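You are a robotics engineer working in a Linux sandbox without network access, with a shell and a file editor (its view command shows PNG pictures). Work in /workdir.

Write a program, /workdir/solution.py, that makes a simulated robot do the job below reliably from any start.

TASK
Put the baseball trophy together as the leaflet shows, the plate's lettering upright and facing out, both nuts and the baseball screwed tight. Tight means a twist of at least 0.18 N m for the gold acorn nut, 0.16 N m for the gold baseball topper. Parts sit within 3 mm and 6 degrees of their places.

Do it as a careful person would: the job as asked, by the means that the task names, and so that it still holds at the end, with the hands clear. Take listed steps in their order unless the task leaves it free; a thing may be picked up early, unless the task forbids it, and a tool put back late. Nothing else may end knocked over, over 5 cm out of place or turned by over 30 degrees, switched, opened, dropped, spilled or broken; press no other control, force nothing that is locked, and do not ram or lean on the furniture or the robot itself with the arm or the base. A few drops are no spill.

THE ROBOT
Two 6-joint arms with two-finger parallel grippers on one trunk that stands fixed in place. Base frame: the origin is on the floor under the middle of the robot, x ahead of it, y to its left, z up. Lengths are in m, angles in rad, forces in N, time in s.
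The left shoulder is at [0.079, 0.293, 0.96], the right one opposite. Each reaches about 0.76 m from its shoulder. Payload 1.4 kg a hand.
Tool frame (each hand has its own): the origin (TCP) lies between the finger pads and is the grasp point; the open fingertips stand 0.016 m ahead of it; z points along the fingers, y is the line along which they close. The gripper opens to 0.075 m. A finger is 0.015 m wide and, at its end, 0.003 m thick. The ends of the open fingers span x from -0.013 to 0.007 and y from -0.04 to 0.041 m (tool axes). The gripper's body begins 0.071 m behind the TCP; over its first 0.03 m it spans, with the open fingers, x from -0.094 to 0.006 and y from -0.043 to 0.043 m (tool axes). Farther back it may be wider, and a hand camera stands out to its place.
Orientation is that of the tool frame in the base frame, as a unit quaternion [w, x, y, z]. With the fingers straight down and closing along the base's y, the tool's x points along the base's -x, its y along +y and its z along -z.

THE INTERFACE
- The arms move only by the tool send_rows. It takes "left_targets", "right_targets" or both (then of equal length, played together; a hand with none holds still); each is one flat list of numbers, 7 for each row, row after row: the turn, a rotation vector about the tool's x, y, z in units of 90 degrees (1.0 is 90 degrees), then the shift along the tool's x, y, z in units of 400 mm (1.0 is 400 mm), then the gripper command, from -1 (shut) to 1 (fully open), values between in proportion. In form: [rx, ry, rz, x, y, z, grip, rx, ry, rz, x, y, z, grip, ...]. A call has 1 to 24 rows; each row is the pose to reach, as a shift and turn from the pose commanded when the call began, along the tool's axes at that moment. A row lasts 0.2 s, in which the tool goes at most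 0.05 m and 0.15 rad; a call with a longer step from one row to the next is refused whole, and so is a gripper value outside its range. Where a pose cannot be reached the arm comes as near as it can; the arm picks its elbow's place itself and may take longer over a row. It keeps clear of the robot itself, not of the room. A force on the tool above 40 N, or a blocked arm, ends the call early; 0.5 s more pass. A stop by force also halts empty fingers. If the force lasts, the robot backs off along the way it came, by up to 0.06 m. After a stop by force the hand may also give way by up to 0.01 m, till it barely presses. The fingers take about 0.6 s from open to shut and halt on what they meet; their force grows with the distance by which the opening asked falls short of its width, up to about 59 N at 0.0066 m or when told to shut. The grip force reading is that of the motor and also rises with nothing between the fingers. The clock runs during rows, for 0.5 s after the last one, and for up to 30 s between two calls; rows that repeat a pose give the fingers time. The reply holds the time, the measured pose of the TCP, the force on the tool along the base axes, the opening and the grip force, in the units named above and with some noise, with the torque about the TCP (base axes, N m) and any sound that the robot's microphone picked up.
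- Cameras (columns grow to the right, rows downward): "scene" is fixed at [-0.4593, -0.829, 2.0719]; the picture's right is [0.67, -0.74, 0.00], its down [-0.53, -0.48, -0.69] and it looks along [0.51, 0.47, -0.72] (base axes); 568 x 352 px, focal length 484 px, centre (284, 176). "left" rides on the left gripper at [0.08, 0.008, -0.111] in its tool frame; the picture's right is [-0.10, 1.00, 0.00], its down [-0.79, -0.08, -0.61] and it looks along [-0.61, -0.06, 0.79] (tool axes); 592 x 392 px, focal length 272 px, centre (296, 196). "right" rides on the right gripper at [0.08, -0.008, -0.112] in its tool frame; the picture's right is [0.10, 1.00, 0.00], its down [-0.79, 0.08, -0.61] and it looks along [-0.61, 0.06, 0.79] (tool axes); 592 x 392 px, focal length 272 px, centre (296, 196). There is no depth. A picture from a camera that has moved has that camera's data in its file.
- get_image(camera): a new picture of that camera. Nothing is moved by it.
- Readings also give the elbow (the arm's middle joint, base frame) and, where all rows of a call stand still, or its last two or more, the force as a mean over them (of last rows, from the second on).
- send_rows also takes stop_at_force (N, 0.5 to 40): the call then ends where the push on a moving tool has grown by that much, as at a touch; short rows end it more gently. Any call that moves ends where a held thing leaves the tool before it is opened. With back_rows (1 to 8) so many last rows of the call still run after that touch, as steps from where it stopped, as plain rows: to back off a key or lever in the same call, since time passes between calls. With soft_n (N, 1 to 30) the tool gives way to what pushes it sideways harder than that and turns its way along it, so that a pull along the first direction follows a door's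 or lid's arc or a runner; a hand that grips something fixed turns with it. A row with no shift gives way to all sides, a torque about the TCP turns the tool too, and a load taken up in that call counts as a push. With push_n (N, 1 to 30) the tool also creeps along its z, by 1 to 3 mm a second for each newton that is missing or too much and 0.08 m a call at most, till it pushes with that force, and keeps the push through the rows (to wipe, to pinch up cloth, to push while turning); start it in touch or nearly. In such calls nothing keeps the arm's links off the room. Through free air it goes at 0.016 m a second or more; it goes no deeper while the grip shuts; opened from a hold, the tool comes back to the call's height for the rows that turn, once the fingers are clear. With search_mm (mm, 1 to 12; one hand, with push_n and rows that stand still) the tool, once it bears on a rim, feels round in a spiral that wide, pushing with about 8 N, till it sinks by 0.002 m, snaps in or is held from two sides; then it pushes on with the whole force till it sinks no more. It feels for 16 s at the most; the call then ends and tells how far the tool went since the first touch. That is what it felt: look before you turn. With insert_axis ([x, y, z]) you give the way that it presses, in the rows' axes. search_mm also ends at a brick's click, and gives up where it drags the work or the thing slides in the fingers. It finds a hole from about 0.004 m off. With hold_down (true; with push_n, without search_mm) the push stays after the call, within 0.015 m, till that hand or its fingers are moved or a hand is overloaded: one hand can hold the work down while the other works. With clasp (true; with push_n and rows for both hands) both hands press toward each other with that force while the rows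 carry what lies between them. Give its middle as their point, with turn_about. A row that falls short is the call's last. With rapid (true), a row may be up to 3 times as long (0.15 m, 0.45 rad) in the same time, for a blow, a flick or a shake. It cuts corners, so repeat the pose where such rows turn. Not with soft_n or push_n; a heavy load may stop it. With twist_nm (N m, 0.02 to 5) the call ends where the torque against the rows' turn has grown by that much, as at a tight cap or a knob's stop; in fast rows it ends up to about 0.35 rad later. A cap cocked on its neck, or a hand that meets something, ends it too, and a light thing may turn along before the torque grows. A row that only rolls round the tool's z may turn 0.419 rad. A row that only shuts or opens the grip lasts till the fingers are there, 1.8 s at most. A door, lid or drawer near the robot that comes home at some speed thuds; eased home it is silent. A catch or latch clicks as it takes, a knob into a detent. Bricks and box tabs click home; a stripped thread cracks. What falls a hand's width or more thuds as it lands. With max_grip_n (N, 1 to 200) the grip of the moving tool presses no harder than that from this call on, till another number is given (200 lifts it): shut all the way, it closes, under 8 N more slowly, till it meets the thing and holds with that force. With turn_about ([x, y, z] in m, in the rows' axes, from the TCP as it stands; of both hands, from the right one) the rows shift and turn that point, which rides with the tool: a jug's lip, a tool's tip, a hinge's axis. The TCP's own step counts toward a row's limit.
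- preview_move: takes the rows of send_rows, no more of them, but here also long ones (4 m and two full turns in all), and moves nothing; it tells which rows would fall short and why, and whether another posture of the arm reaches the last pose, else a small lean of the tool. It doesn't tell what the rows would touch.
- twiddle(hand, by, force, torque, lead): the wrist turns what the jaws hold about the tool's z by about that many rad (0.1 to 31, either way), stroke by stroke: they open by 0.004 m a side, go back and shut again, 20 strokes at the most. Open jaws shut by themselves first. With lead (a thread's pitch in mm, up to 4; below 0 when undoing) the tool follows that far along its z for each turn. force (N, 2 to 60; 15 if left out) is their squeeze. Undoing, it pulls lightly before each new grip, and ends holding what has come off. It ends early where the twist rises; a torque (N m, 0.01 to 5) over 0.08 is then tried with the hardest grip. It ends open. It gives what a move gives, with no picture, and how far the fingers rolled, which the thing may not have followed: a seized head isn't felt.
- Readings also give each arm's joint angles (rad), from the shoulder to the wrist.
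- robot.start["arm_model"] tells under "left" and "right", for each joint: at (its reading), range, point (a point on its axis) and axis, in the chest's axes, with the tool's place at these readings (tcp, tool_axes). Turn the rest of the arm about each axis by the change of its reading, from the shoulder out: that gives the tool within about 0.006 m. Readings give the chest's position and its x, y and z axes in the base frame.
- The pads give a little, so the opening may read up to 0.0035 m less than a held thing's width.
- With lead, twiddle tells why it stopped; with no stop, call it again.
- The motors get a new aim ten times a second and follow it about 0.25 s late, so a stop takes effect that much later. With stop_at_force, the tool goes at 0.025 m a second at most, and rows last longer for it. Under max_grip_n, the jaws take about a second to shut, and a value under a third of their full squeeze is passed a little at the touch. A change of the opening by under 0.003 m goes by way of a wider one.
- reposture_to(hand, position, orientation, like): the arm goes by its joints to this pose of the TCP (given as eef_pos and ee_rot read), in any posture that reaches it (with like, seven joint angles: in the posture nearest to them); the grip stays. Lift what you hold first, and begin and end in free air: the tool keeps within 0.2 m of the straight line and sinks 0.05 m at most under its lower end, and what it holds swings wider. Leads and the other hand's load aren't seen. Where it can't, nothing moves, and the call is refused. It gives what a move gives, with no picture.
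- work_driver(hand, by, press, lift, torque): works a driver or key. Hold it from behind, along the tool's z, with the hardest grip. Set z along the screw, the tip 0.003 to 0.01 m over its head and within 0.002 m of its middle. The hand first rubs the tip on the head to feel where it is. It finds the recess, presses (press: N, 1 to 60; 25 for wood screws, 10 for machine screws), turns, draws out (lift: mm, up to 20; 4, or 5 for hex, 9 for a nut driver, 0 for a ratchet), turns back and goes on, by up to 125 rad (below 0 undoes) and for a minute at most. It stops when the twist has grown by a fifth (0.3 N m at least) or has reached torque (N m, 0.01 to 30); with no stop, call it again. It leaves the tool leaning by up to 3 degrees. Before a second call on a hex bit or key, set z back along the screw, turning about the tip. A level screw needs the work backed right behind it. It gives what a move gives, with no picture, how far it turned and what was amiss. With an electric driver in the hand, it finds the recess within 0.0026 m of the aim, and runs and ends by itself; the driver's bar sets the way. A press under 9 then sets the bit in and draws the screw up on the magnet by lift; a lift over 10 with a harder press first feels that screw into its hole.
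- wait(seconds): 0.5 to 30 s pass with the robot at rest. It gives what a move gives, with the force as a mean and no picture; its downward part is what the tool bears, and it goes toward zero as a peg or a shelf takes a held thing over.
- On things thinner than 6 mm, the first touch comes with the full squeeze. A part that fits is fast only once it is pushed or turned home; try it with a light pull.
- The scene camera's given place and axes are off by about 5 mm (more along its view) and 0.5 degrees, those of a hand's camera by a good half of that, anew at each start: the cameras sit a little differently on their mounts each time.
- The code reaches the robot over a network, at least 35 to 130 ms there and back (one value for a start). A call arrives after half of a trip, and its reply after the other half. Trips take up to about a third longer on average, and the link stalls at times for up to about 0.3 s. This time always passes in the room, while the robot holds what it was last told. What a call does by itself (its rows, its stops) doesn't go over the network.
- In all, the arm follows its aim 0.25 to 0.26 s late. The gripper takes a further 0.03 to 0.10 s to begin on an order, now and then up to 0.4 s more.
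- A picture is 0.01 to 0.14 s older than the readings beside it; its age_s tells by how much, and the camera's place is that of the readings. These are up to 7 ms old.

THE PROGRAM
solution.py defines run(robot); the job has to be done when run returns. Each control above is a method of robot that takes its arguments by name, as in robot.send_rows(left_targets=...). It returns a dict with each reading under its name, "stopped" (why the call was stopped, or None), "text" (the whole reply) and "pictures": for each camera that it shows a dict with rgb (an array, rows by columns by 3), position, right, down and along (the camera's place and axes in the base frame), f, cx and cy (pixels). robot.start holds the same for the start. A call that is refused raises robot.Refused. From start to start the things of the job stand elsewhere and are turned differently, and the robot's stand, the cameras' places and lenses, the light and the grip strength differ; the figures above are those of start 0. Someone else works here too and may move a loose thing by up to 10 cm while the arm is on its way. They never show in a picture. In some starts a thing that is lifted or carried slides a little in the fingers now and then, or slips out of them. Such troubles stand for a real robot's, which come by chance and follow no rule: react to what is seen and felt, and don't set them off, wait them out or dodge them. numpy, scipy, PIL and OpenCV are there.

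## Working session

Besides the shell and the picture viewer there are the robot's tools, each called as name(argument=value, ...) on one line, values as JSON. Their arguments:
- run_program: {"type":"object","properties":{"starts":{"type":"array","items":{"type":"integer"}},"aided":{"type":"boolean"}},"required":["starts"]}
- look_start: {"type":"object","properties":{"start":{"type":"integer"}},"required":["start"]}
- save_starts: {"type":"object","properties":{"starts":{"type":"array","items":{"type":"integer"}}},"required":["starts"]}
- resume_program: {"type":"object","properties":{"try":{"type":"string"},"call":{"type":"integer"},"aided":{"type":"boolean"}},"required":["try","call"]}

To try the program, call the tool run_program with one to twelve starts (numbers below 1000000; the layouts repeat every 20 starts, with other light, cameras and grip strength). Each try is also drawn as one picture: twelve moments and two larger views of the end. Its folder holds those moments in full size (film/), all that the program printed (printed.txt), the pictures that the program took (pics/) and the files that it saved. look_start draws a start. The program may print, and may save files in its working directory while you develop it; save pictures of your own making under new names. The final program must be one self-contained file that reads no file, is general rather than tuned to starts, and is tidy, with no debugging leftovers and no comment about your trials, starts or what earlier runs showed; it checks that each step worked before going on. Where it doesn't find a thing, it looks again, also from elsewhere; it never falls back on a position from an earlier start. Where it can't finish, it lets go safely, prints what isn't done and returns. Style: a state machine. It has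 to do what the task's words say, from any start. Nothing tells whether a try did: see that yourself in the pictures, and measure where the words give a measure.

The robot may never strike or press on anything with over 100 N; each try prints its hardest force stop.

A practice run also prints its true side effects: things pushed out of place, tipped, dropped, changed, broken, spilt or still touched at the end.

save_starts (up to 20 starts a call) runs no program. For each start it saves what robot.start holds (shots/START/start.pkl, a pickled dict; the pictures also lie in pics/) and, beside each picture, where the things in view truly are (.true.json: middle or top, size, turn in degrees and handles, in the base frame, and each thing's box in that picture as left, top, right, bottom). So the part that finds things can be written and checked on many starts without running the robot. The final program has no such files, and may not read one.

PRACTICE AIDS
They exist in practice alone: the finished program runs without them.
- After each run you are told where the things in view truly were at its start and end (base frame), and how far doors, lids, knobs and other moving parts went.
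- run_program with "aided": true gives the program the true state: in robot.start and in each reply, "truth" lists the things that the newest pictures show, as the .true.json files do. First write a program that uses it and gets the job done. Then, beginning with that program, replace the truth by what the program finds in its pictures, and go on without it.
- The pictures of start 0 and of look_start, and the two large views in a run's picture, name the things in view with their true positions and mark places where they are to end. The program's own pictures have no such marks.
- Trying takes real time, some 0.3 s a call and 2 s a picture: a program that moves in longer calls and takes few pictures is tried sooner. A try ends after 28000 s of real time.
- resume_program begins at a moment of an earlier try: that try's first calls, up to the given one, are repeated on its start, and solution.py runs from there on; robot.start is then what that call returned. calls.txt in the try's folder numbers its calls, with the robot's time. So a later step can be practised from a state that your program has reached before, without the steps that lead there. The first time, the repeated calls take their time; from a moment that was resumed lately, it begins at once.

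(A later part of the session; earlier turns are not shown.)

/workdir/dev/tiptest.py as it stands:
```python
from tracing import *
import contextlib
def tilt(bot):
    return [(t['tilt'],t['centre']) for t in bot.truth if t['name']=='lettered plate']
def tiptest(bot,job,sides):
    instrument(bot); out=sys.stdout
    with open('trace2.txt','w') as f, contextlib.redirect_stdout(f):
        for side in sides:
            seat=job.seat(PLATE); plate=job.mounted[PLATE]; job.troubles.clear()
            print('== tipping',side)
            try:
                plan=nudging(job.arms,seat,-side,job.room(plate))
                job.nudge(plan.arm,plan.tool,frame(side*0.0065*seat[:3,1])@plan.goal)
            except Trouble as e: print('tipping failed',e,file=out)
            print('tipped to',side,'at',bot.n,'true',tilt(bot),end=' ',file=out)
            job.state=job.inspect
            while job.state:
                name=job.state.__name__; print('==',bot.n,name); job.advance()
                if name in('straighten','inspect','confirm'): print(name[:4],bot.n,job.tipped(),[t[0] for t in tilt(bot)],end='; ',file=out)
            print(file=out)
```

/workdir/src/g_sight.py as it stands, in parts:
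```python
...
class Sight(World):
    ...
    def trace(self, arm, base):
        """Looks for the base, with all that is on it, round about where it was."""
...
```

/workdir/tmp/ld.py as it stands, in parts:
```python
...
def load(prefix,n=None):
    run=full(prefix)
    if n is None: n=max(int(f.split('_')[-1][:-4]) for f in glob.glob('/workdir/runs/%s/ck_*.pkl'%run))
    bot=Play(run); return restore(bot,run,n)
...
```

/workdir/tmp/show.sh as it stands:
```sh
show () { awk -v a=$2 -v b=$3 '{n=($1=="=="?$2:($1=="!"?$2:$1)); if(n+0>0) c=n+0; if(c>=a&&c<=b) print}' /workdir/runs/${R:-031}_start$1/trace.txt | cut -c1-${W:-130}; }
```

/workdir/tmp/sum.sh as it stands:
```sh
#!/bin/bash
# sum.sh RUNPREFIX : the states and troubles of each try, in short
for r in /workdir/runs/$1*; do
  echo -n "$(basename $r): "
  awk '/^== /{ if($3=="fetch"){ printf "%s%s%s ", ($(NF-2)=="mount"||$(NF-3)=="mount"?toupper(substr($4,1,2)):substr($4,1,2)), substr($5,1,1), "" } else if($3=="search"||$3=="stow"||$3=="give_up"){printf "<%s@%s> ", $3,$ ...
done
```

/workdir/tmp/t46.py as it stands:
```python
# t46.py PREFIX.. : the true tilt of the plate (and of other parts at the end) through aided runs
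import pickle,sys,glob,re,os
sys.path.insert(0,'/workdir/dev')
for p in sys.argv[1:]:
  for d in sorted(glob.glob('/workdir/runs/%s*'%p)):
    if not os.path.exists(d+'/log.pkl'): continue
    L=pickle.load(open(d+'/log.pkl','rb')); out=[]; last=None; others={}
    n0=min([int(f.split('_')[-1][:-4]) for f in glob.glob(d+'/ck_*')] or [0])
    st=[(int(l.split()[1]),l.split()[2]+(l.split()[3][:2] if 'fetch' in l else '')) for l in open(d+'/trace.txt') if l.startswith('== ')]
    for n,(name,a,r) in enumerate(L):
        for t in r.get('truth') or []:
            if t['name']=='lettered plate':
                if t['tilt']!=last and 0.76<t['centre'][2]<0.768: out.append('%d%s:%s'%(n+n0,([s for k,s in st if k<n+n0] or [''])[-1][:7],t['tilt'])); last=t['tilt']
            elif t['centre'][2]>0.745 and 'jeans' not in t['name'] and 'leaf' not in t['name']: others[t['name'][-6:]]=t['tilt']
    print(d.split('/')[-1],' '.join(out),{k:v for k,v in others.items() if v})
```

```bash
cd /workdir; bash tmp/sum.sh 047 | cut -c1-200; python tmp/t46.py 047; grep -n "^  !" runs/047_start105/trace.txt | cut -c1-150
```

```text
047_start105: bar plr RIr ril RIr 
    !!190: the ring is not where it should be
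    <search@196> RIr COr COr slr NUr nur NUr 
    !!490: the nut is not where it should be
    <search@504> 
    !!505: the nut is not in its place
    <search@532> 
    !!532: the nut is not to be seen
    <search@571> 
    !!571: the nut is not to be seen
    <search@596> 
    !!596: the nut is not to be seen
    <search@622> 
    !!622: the nut is not to be seen
    <search@647> 
    !!647: the nut is not to be seen
    <give_up@670> Not done: nut, topper

047_start107: slr rir 
    !!45: the ring is not where it should be
    <search@48> rir bar PLr RIr cor cor ril rir COr cor SLr nur NUr nur nur TOr 
047_start105 132mount:1 135release:0 499tighten:9 {}
047_start107 120mount:1 123release:0 590tighten:1 591tighten:0 604tighten:1 605tighten:0 611tighten:1 612tighten:0 618tighten:1 619tighten:0 625tighten:1 626tighten:0 666inspect:9 667inspect:10 673inspect:9 {}
393:  ! 366 send_rows stopped in row 7 (right hand): the torque grew by the amount asked; the commanded pose is now the measured one {}
411:  ! 379 send_rows stopped in row 4 (right hand): the torque grew by the amount asked; the commanded pose is now the measured one {}
429:  ! 392 send_rows stopped in row 4 (right hand): the torque grew by the amount asked; the commanded pose is now the measured one {}
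447:  ! 405 send_rows stopped in row 4 (right hand): the torque grew by the amount asked; the commanded pose is now the measured one {}
465:  ! 418 send_rows stopped in row 4 (right hand): the torque grew by the amount asked; the commanded pose is now the measured one {}
474:  ! 425 send_rows stopped in row 7 (right hand): the torque grew by the amount asked; the commanded pose is now the measured one {}
557:  ! 500 send_rows None {'heard': 'thud, thud, thud'}
558:  ! 501 send_rows None {'heard': 'thud'}
```

View /workdir/runs/047_start105/film.png

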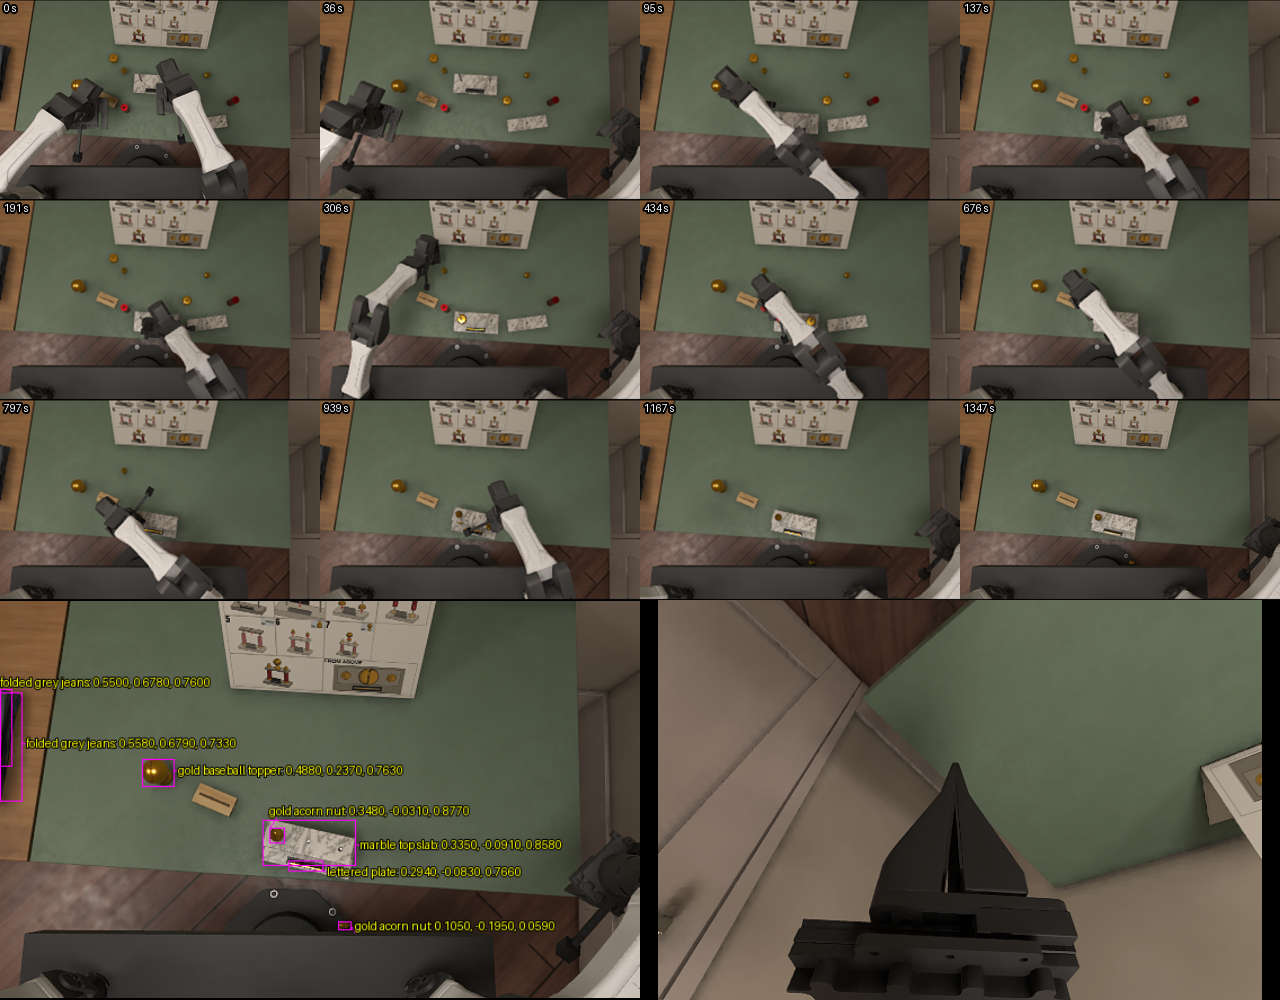

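```bash
cd /workdir; source tmp/show.sh; W=150 R=047 show 105 466 507; cat tmp/pics.py; python - <<'E'
import pickle
L=pickle.load(open('/workdir/runs/047_start105/log.pkl','rb'))
for n in range(474,503):
    r=L[n][2]; print(n,L[n][0][:4],[(t['name'][-4:],t['centre'],t['tilt']) for t in r.get('truth',[]) if ('nut' in t['name'] and t['centre'][1]<-0.1) or 'slab' in t['name']])
E
```

```text
467 settle r err [ 0.1 -0.8  0.9] [-0.  -0.2 -0.3] trim [-2 -1 -6  4 -1  0] F [ 0. -0.  1.]
468 look r ba0.00 nu0.85 to1.00 nu0.82 sl0.00 ri0.74 bl1.00 pl0.00 ri0.00 | held [ 1.2  0.1 18. ] [  0.1  -0.1 -49.7]
471 settle r err [-0.2 -0.7 -2.9] [-0.2  0.4  0.1] trim [ 0 -5 -3  2 -1  1] F [-1. -1. -0.]
472 look r ba0.00 nu0.89 to1.00 nu0.77 sl0.00 ri0.74 bl1.00 pl0.00 ri0.00 | held [ 1.2  0.2 18. ] [ -0.3   0.5 -49.3]
475 settle r err [-0.6  1.4  0.2] [-0.2 -0.3  0.1] trim [-6 -6  2  2 -2 -5] F [ 0. -0.  1.]
476 look r ba0.00 nu0.89 to1.00 nu0.82 sl0.00 ri0.74 bl1.00 pl0.00 ri0.00 | held [ 1.2  0.2 18. ] [ -0.2  -0.2 -49.3]
479 settle r err [-0.6  0.2  0.9] [ 0.1 -0.   0. ] trim [-2  2 -7  6  0 -1] F [-0. -0.  2.]
480 look r ba0.00 nu0.92 to1.00 nu0.79 sl0.00 ri0.70 bl1.00 pl0.00 ri0.00 | held [ 1.2  0.2 18. ] [  0.1   0.1 -49.3]
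482 settle r err [-0.  -0.3 -0.5] [0.1 0.1 0.1] trim [-4  1 -5  6 -2 -3] F [-0. -1.  1.]
483 look r ba0.00 nu0.84 to1.00 nu0.82 sl0.00 ri0.74 bl1.00 pl0.00 ri0.00 | held [ 1.2  0.3 18. ] [  0.    0.3 -49.3]
   over nut [-0.8 -0.3 19.2] lean 0.3
484 follow r err [ 0.3 -0.1 -0.9] [-0.   0.3  0.1] trim [-4  1 -5  6 -2 -3] F [ 0. -0.  1.]
485 look r ba0.00 nu0.90 nu0.70 sl0.00 co0.36 ri0.72 pl0.00 ri0.00 | held [ 1.4  0.2 18.2] [ -0.2   0.5 -49.3]
   over nut [-0.5  0.1  5.3] lean 0.5
   over nut [-0.5  0.1  5.3] lean 0.5
486 follow r err [-0.3 -0.2 -1.3] [-0.   0.3  0.1] trim [-4  1 -5  6 -2 -3] F [ 0. -1.  1.]
487 follow r err [ 0.7 -1.5 -0.2] [ 0.4  0.4 -0.4] trim [-4  1 -5  6 -2 -3] F [ 3.  1. -0.]
   swing -1.68 M 0.00
== 487 release
488 grip gap 49.8 0.0
489 follow r err [-0.4  0.3  0.1] [ 0.1  0.1 -0. ] trim [0 0 0 0 0 0] F [ 0.  1. -1.]
== 489 confirm
490 look r ba0.00 nu0.82 sl0.00 
   over nut [-0.7  0.5  3.7] lean 2.6
== 490 tighten
   over nut [-0.7  0.5  3.7] lean 2.6
   over nut [-0.7  0.5  3.7] lean 2.6
492 follow r err [-0.5  1.  -0.2] [-0.5  0.1  0.1] trim [0 0 0 0 0 0] F [ 1. -0.  2.]
493 look r ba0.00 nu0.92 nu0.53 sl0.25 bl0.93 ri0.00 
   over nut [-0.2  0.2  2.3] lean 1.5
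494 follow r err [-2.5  2.4 -0.9] [-0.2  0.3  0.5] trim [0 0 0 0 0 0] F [-0.  0.  2.]
495 look r ba0.00 nu0.89 nu0.69 sl0.29 ri0.95 bl0.93 ri0.00 
496 grip gap 25.7 60.1
   over nut [-0.2  0.3  2.4] lean 1.3
498 follow r err [-17.6   2.4   0.9] [0.6 4.  1.2] trim [0 0 0 0 0 0] F [1. 4. 0.]
   swing -1.68 M 0.07
499 grip gap 49.4 0.0
   over nut [-0.2  0.3  1.8] lean 1.3
  ! 500 send_rows None {'heard': 'thud, thud, thud'}
  ! 501 send_rows None {'heard': 'thud'}
501 follow r err [ 0.3  1.  -0.3] [ 0.6  0.1 -0.3] trim [0 0 0 0 0 0] F [3. 2. 0.]
   swing 2.05 M -0.06
502 look r ba0.00 nu0.85 nu0.00 sl0.35 ri0.95 bl0.89 ri0.00 
Trouble: the nut is not where it should be
== 502 recover
503 grip gap 69.6 0.0
504 follow r err [-1.1  0.5  0.1] [-0.   0.   0.2] trim [0 0 0 0 0 0] F [-0. -0. -2.]
== 504 search
505 look r ba0.00 nu0.97 nu0.00 sl0.27 bl0.94 ri0.00 
== 505 choose
== 505 confirm
506 look r ba0.00 nu0.97 nu0.00 sl0.27 bl0.96 ri0.00 
   over nut [0.2 0.3 1.7] lean 1.3
from ld import *
# pics.py RUN calls [cols]: the raw pictures of these calls, turned upright
bot=Play(full(sys.argv[1])); first=min(int(f.split('_')[-1][:-4]) for f in glob.glob('/workdir/runs/%s/ck_*.pkl'%full(sys.argv[1]))); ims=[]
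for c in sys.argv[2].split(','):
    r=unpack(bot.log[int(c)-first][2]); ims.append(np.ascontiguousarray(list(r['pictures'].values())[0]['rgb'][::-1,::-1]))
sheet(ims,int(sys.argv[3]) if sys.argv[3:] else 3,'/workdir/tmp/b.png')
474 send [('slab', [0.335, -0.091, 0.858], 0), (' nut', [0.341, -0.154, 0.895], 0)]
475 send [('slab', [0.335, -0.091, 0.858], 0), (' nut', [0.339, -0.154, 0.894], 1)]
476 get_ [('slab', [0.335, -0.091, 0.858], 0), (' nut', [0.339, -0.154, 0.894], 1)]
477 send [('slab', [0.335, -0.091, 0.858], 0), (' nut', [0.339, -0.156, 0.893], 1)]
478 send [('slab', [0.335, -0.091, 0.858], 0), (' nut', [0.339, -0.155, 0.896], 0)]
479 send [('slab', [0.335, -0.091, 0.858], 0), (' nut', [0.339, -0.154, 0.895], 1)]
480 get_ [('slab', [0.335, -0.091, 0.858], 0), (' nut', [0.339, -0.154, 0.895], 1)]
481 send [('slab', [0.335, -0.091, 0.858], 0), (' nut', [0.34, -0.154, 0.894], 1)]
482 send [('slab', [0.335, -0.091, 0.858], 0), (' nut', [0.339, -0.155, 0.894], 1)]
483 get_ [('slab', [0.335, -0.091, 0.858], 0), (' nut', [0.339, -0.155, 0.894], 1)]
484 send [('slab', [0.335, -0.091, 0.858], 0), (' nut', [0.34, -0.154, 0.88], 1)]
485 get_ [('slab', [0.335, -0.091, 0.858], 0), (' nut', [0.34, -0.155, 0.88], 1)]
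486 send [('slab', [0.335, -0.091, 0.858], 0), (' nut', [0.339, -0.155, 0.877], 1)]
487 send [('slab', [0.335, -0.091, 0.858], 0), (' nut', [0.339, -0.155, 0.878], 0)]
488 send [('slab', [0.335, -0.091, 0.858], 0), (' nut', [0.339, -0.155, 0.877], 0)]
489 send [('slab', [0.335, -0.091, 0.858], 0), (' nut', [0.339, -0.155, 0.877], 0)]
490 get_ [('slab', [0.335, -0.091, 0.858], 0), (' nut', [0.339, -0.155, 0.877], 0)]
491 send [('slab', [0.335, -0.091, 0.858], 0), (' nut', [0.339, -0.155, 0.877], 0)]
492 send [('slab', [0.335, -0.091, 0.858], 0), (' nut', [0.339, -0.155, 0.877], 0)]
493 get_ [('slab', [0.335, -0.091, 0.858], 0), (' nut', [0.339, -0.155, 0.877], 0)]
494 send [('slab', [0.335, -0.091, 0.858], 0), (' nut', [0.339, -0.155, 0.877], 0)]
495 get_ [('slab', [0.335, -0.091, 0.858], 0), (' nut', [0.339, -0.155, 0.877], 0)]
496 send [('slab', [0.335, -0.091, 0.858], 0), (' nut', [0.341, -0.153, 0.877], 0)]
497 send [('slab', [0.335, -0.091, 0.858], 0), (' nut', [0.313, -0.164, 0.879], 7)]
498 send [('slab', [0.346, -0.093, 0.86], 4), (' nut', [0.32, -0.148, 0.88], 5)]
499 send [('slab', [0.335, -0.091, 0.858], 0), (' nut', [0.307, -0.14, 0.877], 0)]
500 send [('slab', [0.335, -0.091, 0.858], 0), (' nut', [0.077, -0.133, 0.145], 132)]
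501 send [('slab', [0.335, -0.091, 0.858], 0), (' nut', [0.105, -0.195, 0.059], 90)]
502 get_ [('slab', [0.335, -0.091, 0.858], 0), (' nut', [0.105, -0.195, 0.059], 90)]
```

```bash
cd /workdir; source tmp/show.sh; W=135 R=047 show 105 345 466 | grep -v "over nut\|swing 2.05\|grip gap 49\|grip gap 50" | awk 'NR<48 || NR>88' ; python - <<'E'
import pickle
L=pickle.load(open('/workdir/runs/047_start105/log.pkl','rb'))
last=None
for n in range(330,470):
    r=L[n][2]; x=[(t['yaw'],t['tilt']) for t in r.get('truth',[]) if 'slab' in t['name']]
    if x and x!=last: print(n,x,end=' '); last=x
print()
last=None
for n in range(330,470):
    r=L[n][2]; x=[(t['yaw'],t['centre'][2]) for t in r.get('truth',[]) if 'nut' in t['name'] and t['centre'][2]>0.86 and t['centre'][1]>-0.06 and t['centre'][0]<0.37]
    if x and x!=last: print(n,x[0],end=' '); last=x
E
```

```text
346 follow r err [ 1.5 -2.6 -0.6] [-0.4  0.1  0.5] trim [0 0 0 0 0 0] F [3. 0. 1.]
   swing -1.68 M 0.04
349 follow r err [-0.3  1.8 -0.8] [0.2 0.3 0.1] trim [0 0 0 0 0 0] F [2. 3. 1.]
350 look r ba0.35 nu0.68 sl0.93 co0.29 ri0.69 bl0.98 ri0.45 
351 grip gap 25.2 59.4
353 follow r err [ 1.2 -3.1 -2.1] [-0.3 -0.1  0. ] trim [0 0 0 0 0 0] F [3. 3. 0.]
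   swing -1.68 M 0.11
356 follow r err [-0.2 -0.1 -0.1] [ 0.2  0.3 -0.3] trim [0 0 0 0 0 0] F [ 3.  2. -0.]
357 look r ba0.32 co0.55 nu0.71 sl0.94 co0.20 ri0.81 bl0.96 ri0.50 
358 grip gap 25.1 59.0
360 follow r err [ 0.9 -2.7 -0.9] [-0.3 -0.  -0.1] trim [0 0 0 0 0 0] F [3. 2. 1.]
   swing -1.68 M 0.05
363 follow r err [-0.6  0.9 -0.2] [ 0.3  0.2 -0.1] trim [0 0 0 0 0 0] F [3. 4. 1.]
364 look r ba0.30 nu0.63 sl0.92 co0.30 ri0.88 bl0.97 ri0.50 
365 grip gap 25.7 58.9
  ! 366 send_rows stopped in row 7 (right hand): the torque grew by the amount asked; the commanded pose is now the measured one {}
368 follow r err [-1.3 -0.1 -0.7] [-0.   0.3  0.3] trim [0 0 0 0 0 0] F [-3. -2. -0.]
   swing 1.43 M 0.03
369 follow r err [-1.4 -0.1 -0.7] [-0.1  0.2  0.5] trim [0 0 0 0 0 0] F [-3. -3. -0.]
   swing 1.39 M 0.07
370 follow r err [-0.9  0.2 -0.6] [-0.1  0.3 -0.3] trim [0 0 0 0 0 0] F [-1. -1.  0.]
   swing 1.35 M 0.06
371 follow r err [-1.3 -0.1 -0.8] [-0.2  0.4  0.1] trim [0 0 0 0 0 0] F [-5. -3.  0.]
   swing 1.31 M 0.02
373 follow r err [ 2.2 -4.1 -1.6] [-0.3  0.3  0.3] trim [0 0 0 0 0 0] F [1. 0. 0.]
   swing -1.68 M 0.04
376 follow r err [-0.6  0.3 -1.2] [-0.   0.4 -0.1] trim [0 0 0 0 0 0] F [2. 3. 0.]
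377 look r ba0.29 nu0.45 sl0.47 co0.57 ri0.66 bl0.96 ri0.28 
378 grip gap 25.5 58.8
  ! 379 send_rows stopped in row 4 (right hand): the torque grew by the amount asked; the commanded pose is now the measured one {}
381 follow r err [-0.4 -1.6 -1.5] [ 0.   0.4 -0.1] trim [0 0 0 0 0 0] F [-3. -4.  1.]
   swing 1.68 M 0.04
382 follow r err [-1.2 -0.7 -1.5] [-0.1  0.3 -0.2] trim [0 0 0 0 0 0] F [-3. -4. -0.]
   swing 1.64 M 0.03
383 follow r err [-1.7 -0.2 -1.3] [-0.   0.2 -0.6] trim [0 0 0 0 0 0] F [-4. -5. -1.]
   swing 1.60 M 0.08
384 follow r err [-1.7 -0.  -1.4] [-0.1  0.3 -0.5] trim [0 0 0 0 0 0] F [-4. -5. -0.]
   swing 1.56 M 0.03
386 follow r err [ 0.8 -2.2 -2.2] [-0.2  0.1  0.1] trim [0 0 0 0 0 0] F [ 3.  2. -0.]
   swing -1.68 M 0.06
389 follow r err [-1.1 -1.2 -1.4] [ 0.1  0.4 -0.1] trim [0 0 0 0 0 0] F [ 3.  4. -0.]
390 look r ba0.26 nu0.50 sl0.45 co0.57 ri0.66 bl0.96 ri0.00 
391 grip gap 25.9 58.6
  ! 392 send_rows stopped in row 4 (right hand): the torque grew by the amount asked; the commanded pose is now the measured one {}
394 follow r err [-1.6 -0.9 -1.7] [ 0.   0.4 -0. ] trim [0 0 0 0 0 0] F [-4. -5. -1.]
   swing 1.64 M 0.08
395 follow r err [-1.5 -0.9 -1.8] [ 0.1  0.5 -0. ] trim [0 0 0 0 0 0] F [-4. -5.  0.]
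433 look r ba0.00 nu0.87 to0.85 nu0.93 sl0.12 ri0.81 bl1.00 
== 433 choose
== 433 fetch nut right [0.58 0.04] tilt 40 ferry [ 0.46 -0.24]
435 follow r err [-1.1  1.1  1. ] [-0.4 -0.  -0.2] trim [0 0 0 0 0 0] F [ 1. -0.  1.]
436 look r to0.70 nu0.91 bl0.95 
437 follow r err [-1.5  0.9  0.3] [-0.5  0.2 -0.4] trim [0 0 0 0 0 0] F [-1. -2.  1.]
438 look r to0.56 nu0.89 bl0.92 
440 settle r err [0.6 0.4 1. ] [-0.1 -0.3  0. ] trim [-3  1  0  2 -1 -1] F [ 0. -1.  2.]
441 follow r err [-2.  -0.7 -2.6] [-0.3  0.4 -0.1] trim [-3  1  0  2 -1 -1] F [-1. -1.  2.]
442 grip gap 25.7 58.7
443 follow r err [-3.6 -1.7 -7.5] [-0.6  0.8 -0.2] trim [0 0 0 0 0 0] F [-1. -1. -2.]
444 look r to0.60 nu0.82 bl0.97 | held [ 4.8 -0.  16.2] [-0.2  0.3  2.9]
== 444 ferry
446 follow r err [-5.2 -3.2 -2. ] [-0.4  0.8 -0.4] trim [0 0 0 0 0 0] F [1. 1. 2.]
447 look r nu0.75 | held [ 4.9 -0.  16.1] [ -0.3   0.4 -30.4]
448 follow r err [-4.3 -3.1 -3.1] [-0.3  1.  -0.5] trim [0 0 0 0 0 0] F [-2. -1.  1.]
449 follow r err [ 4.8 -1.8  3.7] [ 0.  -0.8 -0.5] trim [ 3 -1 -3 -6 -3 -1] F [-2. -0.  3.]
451 follow r err [ 1.  -1.2  0.3] [-0.  -0.1 -0.4] trim [0 0 0 0 0 0] F [ 0. -0. -2.]
452 look r nu0.96 
== 452 choose
== 452 fetch nut right [ 0.46 -0.24] tilt 0 mount [ 0.34 -0.16]
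453 follow r err [0.3 0.5 0.5] [-0.2 -0.2 -0.2] trim [0 0 0 0 0 0] F [ 0. -1.  1.]
454 look r ba0.00 nu0.85 
455 follow r err [-1.2  0.4 -0.2] [-0.2 -0.1 -0.2] trim [0 0 0 0 0 0] F [ 1. -0.  2.]
456 look r ba0.00 nu0.96 
457 settle r err [0.1 0.6 0.7] [ 0.  -0.4  0. ] trim [0 0 0 0 0 0] F [ 1. -0.  3.]
458 follow r err [-4.1 -0.2 -2.2] [-0.2  0.8  0.1] trim [0 0 0 0 0 0] F [-3. -1.  1.]
459 follow r err [-1.3  0.6 -1.2] [-0.3  0.4  0.1] trim [0 0 0 0 0 0] F [-1. -0. -0.]
460 grip gap 25.7 59.3
461 follow r err [-1.4  0.5 -2.9] [-0.3  0.3  0.1] trim [0 0 0 0 0 0] F [ 0.  0. -2.]
462 look r ba0.00 nu1.00 | held [ 1.2  0.  18.7] [  0.2  -0.1 -30.5]
== 462 mount
463 follow r err [-0.6  2.  -1.3] [0.3 0.1 0.3] trim [0 0 0 0 0 0] F [4. 1. 0.]
464 look r ba0.00 nu0.91 to1.00 nu0.82 sl0.00 ri0.73 bl0.96 ri0.00 | held [ 1.2  0.1 18.1] [  0.1   0.4 -49.1]
330 [(86.0, 0)] 366 [(84.0, 0)] 385 [(83.0, 0)] 405 [(81.0, 0)] 419 [(80.0, 0)] 425 [(78.0, 0)] 
330 (-174.0, 0.883) 331 (51.0, 0.882) 332 (-28.0, 0.882) 338 (-163.0, 0.882) 339 (118.0, 0.882) 340 (118.0, 0.881) 344 (117.0, 0.881) 345 (-18.0, 0.881) 346 (-97.0, 0.881) 352 (129.0, 0.881) 353 (50.0, 0.88) 359 (-84.0, 0.88) 360 (-163.0, 0.88) 365 (-162.0, 0.88) 366 (165.0, 0.88) 367 (164.0, 0.88) 368 (163.0, 0.88) 369 (161.0, 0.88) 370 (158.0, 0.88) 371 (156.0, 0.88) 372 (20.0, 0.879) 373 (-14.0, 0.879) 379 (-33.0, 0.879) 381 (-35.0, 0.879) 382 (-37.0, 0.879) 383 (-40.0, 0.879) 384 (-42.0, 0.879) 385 (-176.0, 0.879) 386 (134.0, 0.879) 392 (112.0, 0.879) 394 (110.0, 0.878) 395 (108.0, 0.878) 396 (106.0, 0.878) 397 (103.0, 0.878) 398 (-29.0, 0.878) 399 (-79.0, 0.878) 405 (-98.0, 0.878) 407 (-100.0, 0.878) 408 (-102.0, 0.878) 409 (-105.0, 0.878) 410 (-107.0, 0.878) 411 (118.0, 0.878) 412 (68.0, 0.877) 418 (50.0, 0.877) 419 (49.0, 0.877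) 420 (47.0, 0.877) 421 (45.0, 0.877) 422 (43.0, 0.877) 423 (40.0, 0.877) 424 (-94.0, 0.877) 425 (-126.0, 0.877) 428 (-128.0, 0.877) 429 (-130.0, 0.877) 
```

```bash
cd /workdir/tmp; cat > t50.py <<'E'
# looks in which the base is expected but none of base, slab, plate shows well; and the true turn of the trophy while screwing
import glob,re,sys,pickle,collections,numpy as np
for p in sys.argv[1:]:
  for d in sorted(glob.glob('/workdir/runs/%s_*'%p)):
    out=[]; st=''; n=0; slab_on=False; plate_on=False; T=[]
    for l in open(d+'/trace.txt'):
        if l.startswith('=='):
            w=l.split(); st=w[2]+(w[3][:2] if w[2]=='fetch' else '')
            if w[2]=='fetch': kind=w[3]
            if w[2]=='release' and kind=='slab': slab_on=True
            if w[2]=='release' and kind=='plate': plate_on=True
            if w[2]=='tighten': T.append(int(w[1]))
        if ' look ' in l and ' ba' in l:
            s=dict((k,float(v)) for k,v in re.findall(r'(ba|sl|pl)(\d\.\d\d)',l)); n+=1
            if not slab_on: s.pop('sl',0)
            if not plate_on: s.pop('pl',0)
            if max(s.values())<0.3: out.append('%s%s:%.2f'%(l.split()[0],st[:7].replace('fetch','f').replace('tighten','T').replace('mount','M'),max(s.values())))
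    L=pickle.load(open(d+'/log.pkl','rb')); y=[]
    for k in T+[len(L)-1]:
        y.append(next((t['yaw'] for e in L[k:] for t in e[2].get('truth',[]) if 'slab' in t['name']),np.nan))
    print(d[-11:],n,'turn',np.diff(y),' '.join(out)[:170])
E
python t50.py 038 042 047
```

```text
038_start42 147 turn [ 0. -3. -3.] 250fri:0.00 550T:0.24
038_start43 187 turn [-1. -1. -1.] 46ferry:0.00 431fsl:0.00 440fsl:0.00 483fnu:0.29
038_start44 124 turn [-1. -1. -2.] 
038_start45 123 turn [ 1. -3.  0.] 146fri:0.00 153fri:0.00 248fnu:0.28 250fnu:0.29 256fnu:0.28 369fnu:0.05 371fnu:0.00 378fnu:0.00 393T:0.24 395T:0.29 402T:0.28 494fto:0.00 496fto:0.00 501fto:0.00
038_start46 119 turn [ 0.  1. -1.] 
038_start48 120 turn [-1.  0.  0.] 357T:0.29 378T:0.28
038_start49 152 turn [ 0.  1. -2.] 119fri:0.00 124fri:0.00 298fsl:0.01 300fsl:0.00 307fsl:0.00
038_start55 135 turn [-1.  0. -1.] 223fri:0.29
038_start56 114 turn [-1.  0.  0.] 
038_start57 123 turn [0.] 170fri:0.21 172fri:0.00 179fri:0.00
038_start58 128 turn [0. 0. 1.] 
038_start59 137 turn [0. 0. 0.] 84fpl:0.14 182fri:0.05 184fri:0.05 191fri:0.04 423ferry:0.25 428ferry:0.28
042_start60 132 turn [-1.  0.  0.] 
042_start61 146 turn [0. 0. 0.] 68haul:0.29 255fco:0.28 263fco:0.29 382ferry:0.00 387ferry:0.00
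042_start62 106 turn [-1.  0. -4.] 139fri:0.00 174fco:0.20
042_start65 122 turn [ 1. -4. -1.] 152fri:0.00 159fri:0.00 242fnu:0.27 250fnu:0.27 373fnu:0.02 375fnu:0.00 382fnu:0.00 494fto:0.23
042_start67 149 turn [ 0.  0. -1.] 310ferry:0.00 315ferry:0.00
042_start70 150 turn [-1.  1. -1.] 238fco:0.19 307fsl:0.14 316fsl:0.00 471fnu:0.00
042_start71 118 turn [-2.  0.  0.] 190fri:0.07 192fri:0.29 197fri:0.13
042_start72 137 turn [-1. -2. -2.] 196fri:0.16 198fri:0.00 203fri:0.12 564fto:0.00 569fto:0.00
042_start73 168 turn [-1.  0.  1.] 390fsl:0.23 392fsl:0.17 399fsl:0.14 430ferry:0.00 435ferry:0.00 548ferry:0.29
042_start74 124 turn [-1. -1. -1.] 108fri:0.26 110fri:0.00 116fri:0.00 154fco:0.29 156fco:0.00 161fco:0.00 244fnu:0.00 246fnu:0.00 253fnu:0.00 508fto:0.14
042_start77 137 turn [0. 0. 0.] 143fri:0.00 145fri:0.00 150fri:0.00 410ferry:0.00 415ferry:0.00
042_start97 136 turn [ 0.  0. -1.] 110fri:0.00 112fri:0.00 119fri:0.00 521fnu:0.00
47_start105 167 turn [-8.  0.] 433T:0.12 454fnu:0.00 456fnu:0.00 462fnu:0.00 464M:0.00 468M:0.00 472M:0.00 476M:0.00 480M:0.00 483M:0.00 485M:0.00 490confirm:0.00 493T:0.25 495T:0.29 505search:0.27 506
47_start107 131 turn [-1.  0. -1.] 
```

```bash
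cd /workdir && ls src tmp dev bak && wc -l src/*.py && cat solution.py
```

```text
bak:
built_031.py
built_043.py
src_0
src_1
src_2
src_3
src_4
src_5
src_6
src_7

dev:
__pycache__
ba0.py
harness.py
kin.py
lib0.py
plate_exp.py
rec.py
shapefit.py
shapes0.py
tiptest.py
tracing.py
util.py
vis0.py

src:
__pycache__
a_geometry.py
b_shapes.py
c_view.py
d_world.py
e_arm.py
f_plan.py
g_sight.py
h_grasp.py
i_skills.py
j_job.py

tmp:
a.png
b.png
build.py
built.py
c.png
chart.py
crop.py
dry.py
e1.py
e2.py
e3.py
e4.py
e5.py
ed.py
fake.py
fing.py
fing2.py
fing3.py
fing4.py
full.sh
held.py
last.py
ld.py
m_scene_0.png
m_scene_1.png
mont.py
mv.py
o1.txt
o2.txt
ov
ovz.py
pics.py
poses.pkl
replay.py
res.sh
sh.pkl
sh.py
show.sh
snap.py
snaps
sum.sh
sv.py
t1.py
t10.py
t11.py
t12.py
t13.py
t14.py
t15.py
t16.py
t17.py
t18.py
t19.py
t2.py
t20.py
t21.py
t22.py
t23.py
t24.py
t25.py
t26.py
t27.py
t28.py
t29.py
t3.py
t30.py
t31.py
t32.py
t33.py
t34.py
t35.py
t36.py
t40.py
t41.py
t42.py
t43.py
t44.py
t45.py
t46.py
t47.py
t48.py
t49.py
t5.py
t50.py
t6.py
t7.py
t8.py
t9.py
tr.sh
   173 src/a_geometry.py
   112 src/b_shapes.py
   254 src/c_view.py
   188 src/d_world.py
   138 src/e_arm.py
    87 src/f_plan.py
   193 src/g_sight.py
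   320 src/h_grasp.py
   270 src/i_skills.py
   335 src/j_job.py
  2070 total
import sys; sys.path.insert(0,'/workdir/dev')
from tiptest import *
def body(bot):
    job=Job(bot); drive(bot,job); tiptest(bot,job,[-1,1,-1,1])
run=wrap_run(body)
```

```bash
cd /workdir && cat src/i*.py
```

```text
from h_grasp import *
# ------------------------------------------------------------------- skills

# Places to look from and to wait at, for the left hand: x, y, z, yaw, tilt.
OUTLOOKS = [(0.30, 0.14, 1.03, -0.25, 0.45), (0.36, 0.22, 0.98, -0.1, 0.7), (0.29, 0.2, 1.0, -0.3, 0.05),
            (0.28, 0.36, 0.99, 0.2, 0.05), (0.33, 0.42, 1.0, 0.35, 0.6)]
PARKED = (0.26, 0.52, 1.0, 0.8, 0.15)
DRAG_FORCE = 7
STROKE = 2.05, -1.68  # the hand's roll at the start and the end of a stroke; what is left is for the last pull
SNUG, TIGHT = 0.08, 0.33  # N m beyond the wrist's friction; tight is well over what is asked, yet turns no trophy


def outlook(arm, x, y, z, yaw, tilt):
    side = np.sign(arm.chain.shoulder[1])
    return frame((x, side * y, z)) @ pointing(side * yaw, tilt)


def roll_of(arm, place):
    return wrap(heading(arm.pose(arm.goal)) - heading(plumb(arm, place)))


def standing(pose):
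    return frame((*pose[:2, 3], TOP)) @ spin(heading(pose))


class Hands:
    """The moves that the job is made of, each guided and checked by sight."""

    def __init__(self, robot):
        self.arms = [Arm(robot, side) for side in ('right', 'left')]
        self.world = Sight(self.arms)
        self.active = self.arms[0]

    def room(self, *without):
        return Room([thing for thing in self.world.things if thing not in without])

    def travel(self, arm, pose):
        """Brings a hand to a pose on a free way, the other arm first out of its way."""
        for other in self.arms:
            if other is not arm:
                self.park(other)
        self.glide(arm, pose)

    def park(self, arm):
        if not arm.parked:
            self.glide(arm, outlook(arm, *PARKED))
            arm.parked = True

    def glide(self, arm, pose):
        if arm is not self.active:
            arm.resume()  # a stop of either arm resets the commands of both
        self.active, arm.parked = arm, False
        arm.bear()
        arm.follow(self.room(arm.held).route(arm, arm.angles(pose)))

    def watch(self, arm, *things):
        """Takes a picture in which these things have to show."""
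        if arm.held:
            self.world.jostle(arm.held, 0.1 * MM, 0.2 * DEG, sag=3 * MM)
        self.world.look(arm)
        for thing in things:
            if not self.world.sees(thing):
                thing.doubted = True
                raise Trouble(f'the {thing.kind} is not where it should be')

    def look_until(self, satisfied, targets):
        """Looks from where the hand is, then at the targets from one side after another; tells if that sufficed."""
        self.watch(self.active)
        for _ in range(10):
            if satisfied():
                return True
            plan = vantage(self.world, self.arms, self.active, targets())
            if plan:
                self.travel(plan.arm, plan.tool)
                self.watch(plan.arm)
        return satisfied()

    def touched(self):
        """Allows for the base having been pushed a little."""
        self.world.loosen(self.world.one('base').slot, PUT_DOWN * [0.3, 0.3, 0, 0, 0, 0.2])

    def take(self, arm, thing, tool):
        """Closes the fingers on a part, following it by sight."""
        relative = inv(thing.pose()) @ tool
        arm.opening = wide(thing.hold)
        self.travel(arm, raised(tool, BACK_OFF))
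        self.watch(arm, thing)
        if norm(between(tool, thing.pose() @ relative)[:3]) > 0.008:
            raise Trouble(f'the {thing.kind} has moved')
        arm.line(raised(thing.pose() @ relative, 0.014))
        self.watch(arm, thing)
        arm.settle(raised(thing.pose() @ relative, 0.01), 0.0012)
        arm.line(thing.pose() @ relative, 0.006)
        arm.creep((thing.pose() @ relative)[:3, 3], 0.0035, 2)
        arm.grip(0)
        if not arm.feels(thing):
            raise Trouble(f'the fingers missed the {thing.kind}')
        if thing.kind == 'plate':
            # Held, it shows only edge-on, so where it is between the fingers is seen by what it stands in.
            self.world.loosen(thing.parent.slot, PUT_DOWN * [1, 1, 0, 0, 0, 0.5])
            self.watch(arm)
        pose, tool = thing.pose(), arm.pose()
        off = apply(inv(tool) @ pose, np.array(HOLDS[thing.hold].place) * MM)[1]
        self.world.put(thing, frame(-off * tool[:3, 1]) @ pose, arm, np.zeros(6))
        self.world.jostle(thing, 0.5 * MM, 0.4 * DEG)
        arm.held = thing

    def drag(self, arm, tools):
        """Slides the held thing over the table, the tool passing through these poses, and lets it go."""
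        thing = arm.held
        for tool in tools:
            arm.line(tool, 0.006)
            arm.trim = np.clip(arm.trim + 0.5 * arm.error(), -0.2, 0.2)
            if thing.kind == 'base':
                self.world.jostle(thing, 1 * MM, 2 * DEG)
                self.world.look(arm)
        arm.relax()
        self.let_go(arm, standing(thing.pose()), None, PUT_DOWN)

    def lift(self, arm):
        """Raises the part that the fingers have closed on and sees how it sits in them."""
        arm.bear()
        arm.line(raised(arm.pose(arm.goal), 0.035), 0.008)
        self.watch(arm, arm.held)

    def let_go(self, arm, pose, parent, doubt):
        """Opens the fingers and lifts them clear of the part, which then is at pose."""
        thing, arm.held = arm.held, None
        self.world.put(thing, pose, parent, doubt)
        arm.grip(wide(thing.hold))
        self.rise(arm, 0.04)

    def rise(self, arm, height):
        """Lifts the hand straight up, by as much of this height as it can."""
        arm.bear()
        poses = [raised(arm.pose(), part) for part in np.linspace(height, 0, 8, endpoint=False)]
        arm.line(next((pose for pose in poses if arm.chain.margin(arm.solve(pose)) > 0.03), poses[-1]))

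    def set_down(self, arm, pose):
        """Stands the held part on the table."""
        thing = arm.held
        self.travel(arm, raised(pose, 0.03) @ inv(thing.local))
        self.watch(arm, thing)
        arm.line(raised(pose, 0.01) @ inv(thing.local))
        arm.trim = 0.6 * (arm.trim + arm.error())
        arm.line(raised(pose, -0.003) @ inv(thing.local), 0.004)
        self.let_go(arm, standing(thing.pose()), None, PUT_DOWN)
        self.watch(arm, thing)

    def nudge(self, arm, start, end):
        """Pushes with the shut fingertips from one pose by the base to another."""
        base = self.world.one('base')
        start, end = inv(base.pose()) @ start, inv(base.pose()) @ end
        arm.grip(0)
        self.travel(arm, base.pose() @ start @ frame((0, 0, -0.025)))
        for back in (0.014, 0):
            self.watch(arm, base)
            pose = base.pose() @ start @ frame((0, 0, -back))
            arm.line(pose, 0.006)
            arm.creep(pose[:3, 3], 0.002, 3)
        self.watch(arm)
        arm.creep((base.pose() @ end)[:3, 3], 0.0012, 8)
        arm.line(pose, 0.004)
        arm.line(pose @ frame((0, 0, -0.025)), 0.006)
        self.touched()

    def sink(self, arm, depth):
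        arm.line(raised(arm.pose(arm.goal), -depth), 0.004 if depth < 0.02 else 0.008)

    def seat(self, step, turn=0.0):
        """Where a part belongs; the topper's stud is on the slab, which has some play on its rods."""
        pose = seat_on(self.world.one('base').pose(), step, turn)
        if step.kind == 'topper':
            pose[:2, 3] = self.world.one('slab').place()[:2]
        return pose

    def over_seat(self, thing, step):
        """The way from a step's place to a part."""
        return thing.place() - self.seat(step)[:3, 3]

    def align(self, arm, step, turn, offset):
        """Brings the held part right over its place, looking until it is."""
        base, thing = self.world.one('base'), arm.held
        for attempt in range(6):
            self.watch(arm, base, thing)
            over = frame((*offset, heights(step)[1])) @ self.seat(step, turn)
            miss = between(thing.pose(), over)
            if norm(miss[:2]) > 0.02:
                raise Trouble('the base has moved')
            if attempt and norm(miss[:2]) < 0.0009 and abs(miss[2]) < 0.002 and norm(miss[3:]) < 0.7 * DEG:
                break
            arm.settle(over @ inv(thing.local), 0.0008)

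    def thread(self, arm, step, turn):
        """Gets the held part started on its rod or in its slot.

        Where it meets the rim, the next try is a little aside and allows for the drift on the way down.
        """
        thing, entry, drift = arm.held, heights(step)[1] - HOVER, np.zeros(2)
        for attempt in range(10):
            aside = 0.5 * MM * np.sqrt(max(0, attempt - 1)) * spin(2.4 * attempt)[:2, 0]
            self.align(arm, step, turn, aside - drift)
            over, start = arm.pose(arm.goal), self.over_seat(thing, step)
            self.sink(arm, start[2] - entry + 0.008)
            self.world.jostle(thing, 0.4 * MM, 0.8 * DEG)
            self.watch(arm, thing)
            off = self.over_seat(thing, step)
            if off[2] < entry - 0.004 and norm(off[:2]) < 0.005 and lean(thing.pose()) < 4 * DEG:
                return
            drift += (np.clip((off - start)[:2], -0.003, 0.003) - drift) / (attempt + 2)
            arm.line(over)
            self.touched()
        raise Trouble(f'the {step.kind} does not go on')

    def swing(self, arm, place, roll, pace=0.1, **options):
        """Rolls the hand, pointing down at a place, to an angle; returns the torque against tightening."""
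        start = roll_of(arm, place)
        rolls = np.linspace(start, roll, int(abs(roll - start) / pace) + 2)[1:]
        return arm.follow([arm.angles(plumb(arm, place, one)) for one in rolls], **options)[arm.side + '_moment'][2]

    def stroke(self, arm, place, torques):
        """Turns what the fingers hold, by small steps while it resists; tells if it came tight.

        torques holds what was felt since it began to resist, from stroke to stroke.
        """
        while True:
            roll = roll_of(arm, place)
            if len(torques) > 4 and np.mean(torques[-4:]) < SNUG:
                torques.clear()
            if torques and arm.chain.margin(arm.solve(plumb(arm, place, roll - 0.04))) > 0.025:
                torques.append(self.swing(arm, place, roll - 0.04) - np.median(arm.idle))
                if np.mean(torques[-2:]) > TIGHT:
                    return True
            elif roll < STROKE[1] + 0.05:
                return False
            else:
                try:
                    arm.idle.append(self.swing(arm, place, STROKE[1], twist_nm=0.2))
                    torques += [0] * int(arm.idle[-1] - np.median(arm.idle) > SNUG)
                except Resisted:
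                    torques.append(0)

    def screw(self, arm, thing, step):
        """Turns a part that sits on its thread down till it is tight."""
        hold, torques = HOLDS[thing.kind], [0] * int(self.over_seat(thing, step)[2] < 1.5 * MM)

        def place():
            rest = np.clip(self.over_seat(thing, step)[2], 0, THREADS[thing.kind])
            return self.seat(step)[:3, 3] + (0, 0, rest + (hold.place[2] + hold.depth - 1) * MM)

        arm.opening = wide(thing.kind)
        self.travel(arm, raised(plumb(arm, place(), STROKE[0]), 0.04))
        self.watch(arm, thing)
        arm.line(plumb(arm, place(), STROKE[0]), 0.006)
        for _ in range(16):
            self.watch(arm, thing)
            arm.grip(0)
            if not arm.feels(thing):
                raise Trouble(f'the fingers missed the {thing.kind}')
            tight = self.stroke(arm, place(), torques)
            if torques:
                arm.relax()
                self.touched()
            arm.grip(wide(thing.kind))
            self.world.loosen(thing.slot, SEATED * [0, 0, 1, 0, 0, 0])
            if tight:
                return self.rise(arm, 0.04)
            thing.change(np.array([0, 0, (STROKE[1] - STROKE[0]) / (2 * np.pi) * MM, 0, 0, 0]))
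            self.swing(arm, place(), STROKE[0], pace=0.13)
        raise Trouble(f'the {thing.kind} does not get tight')
```

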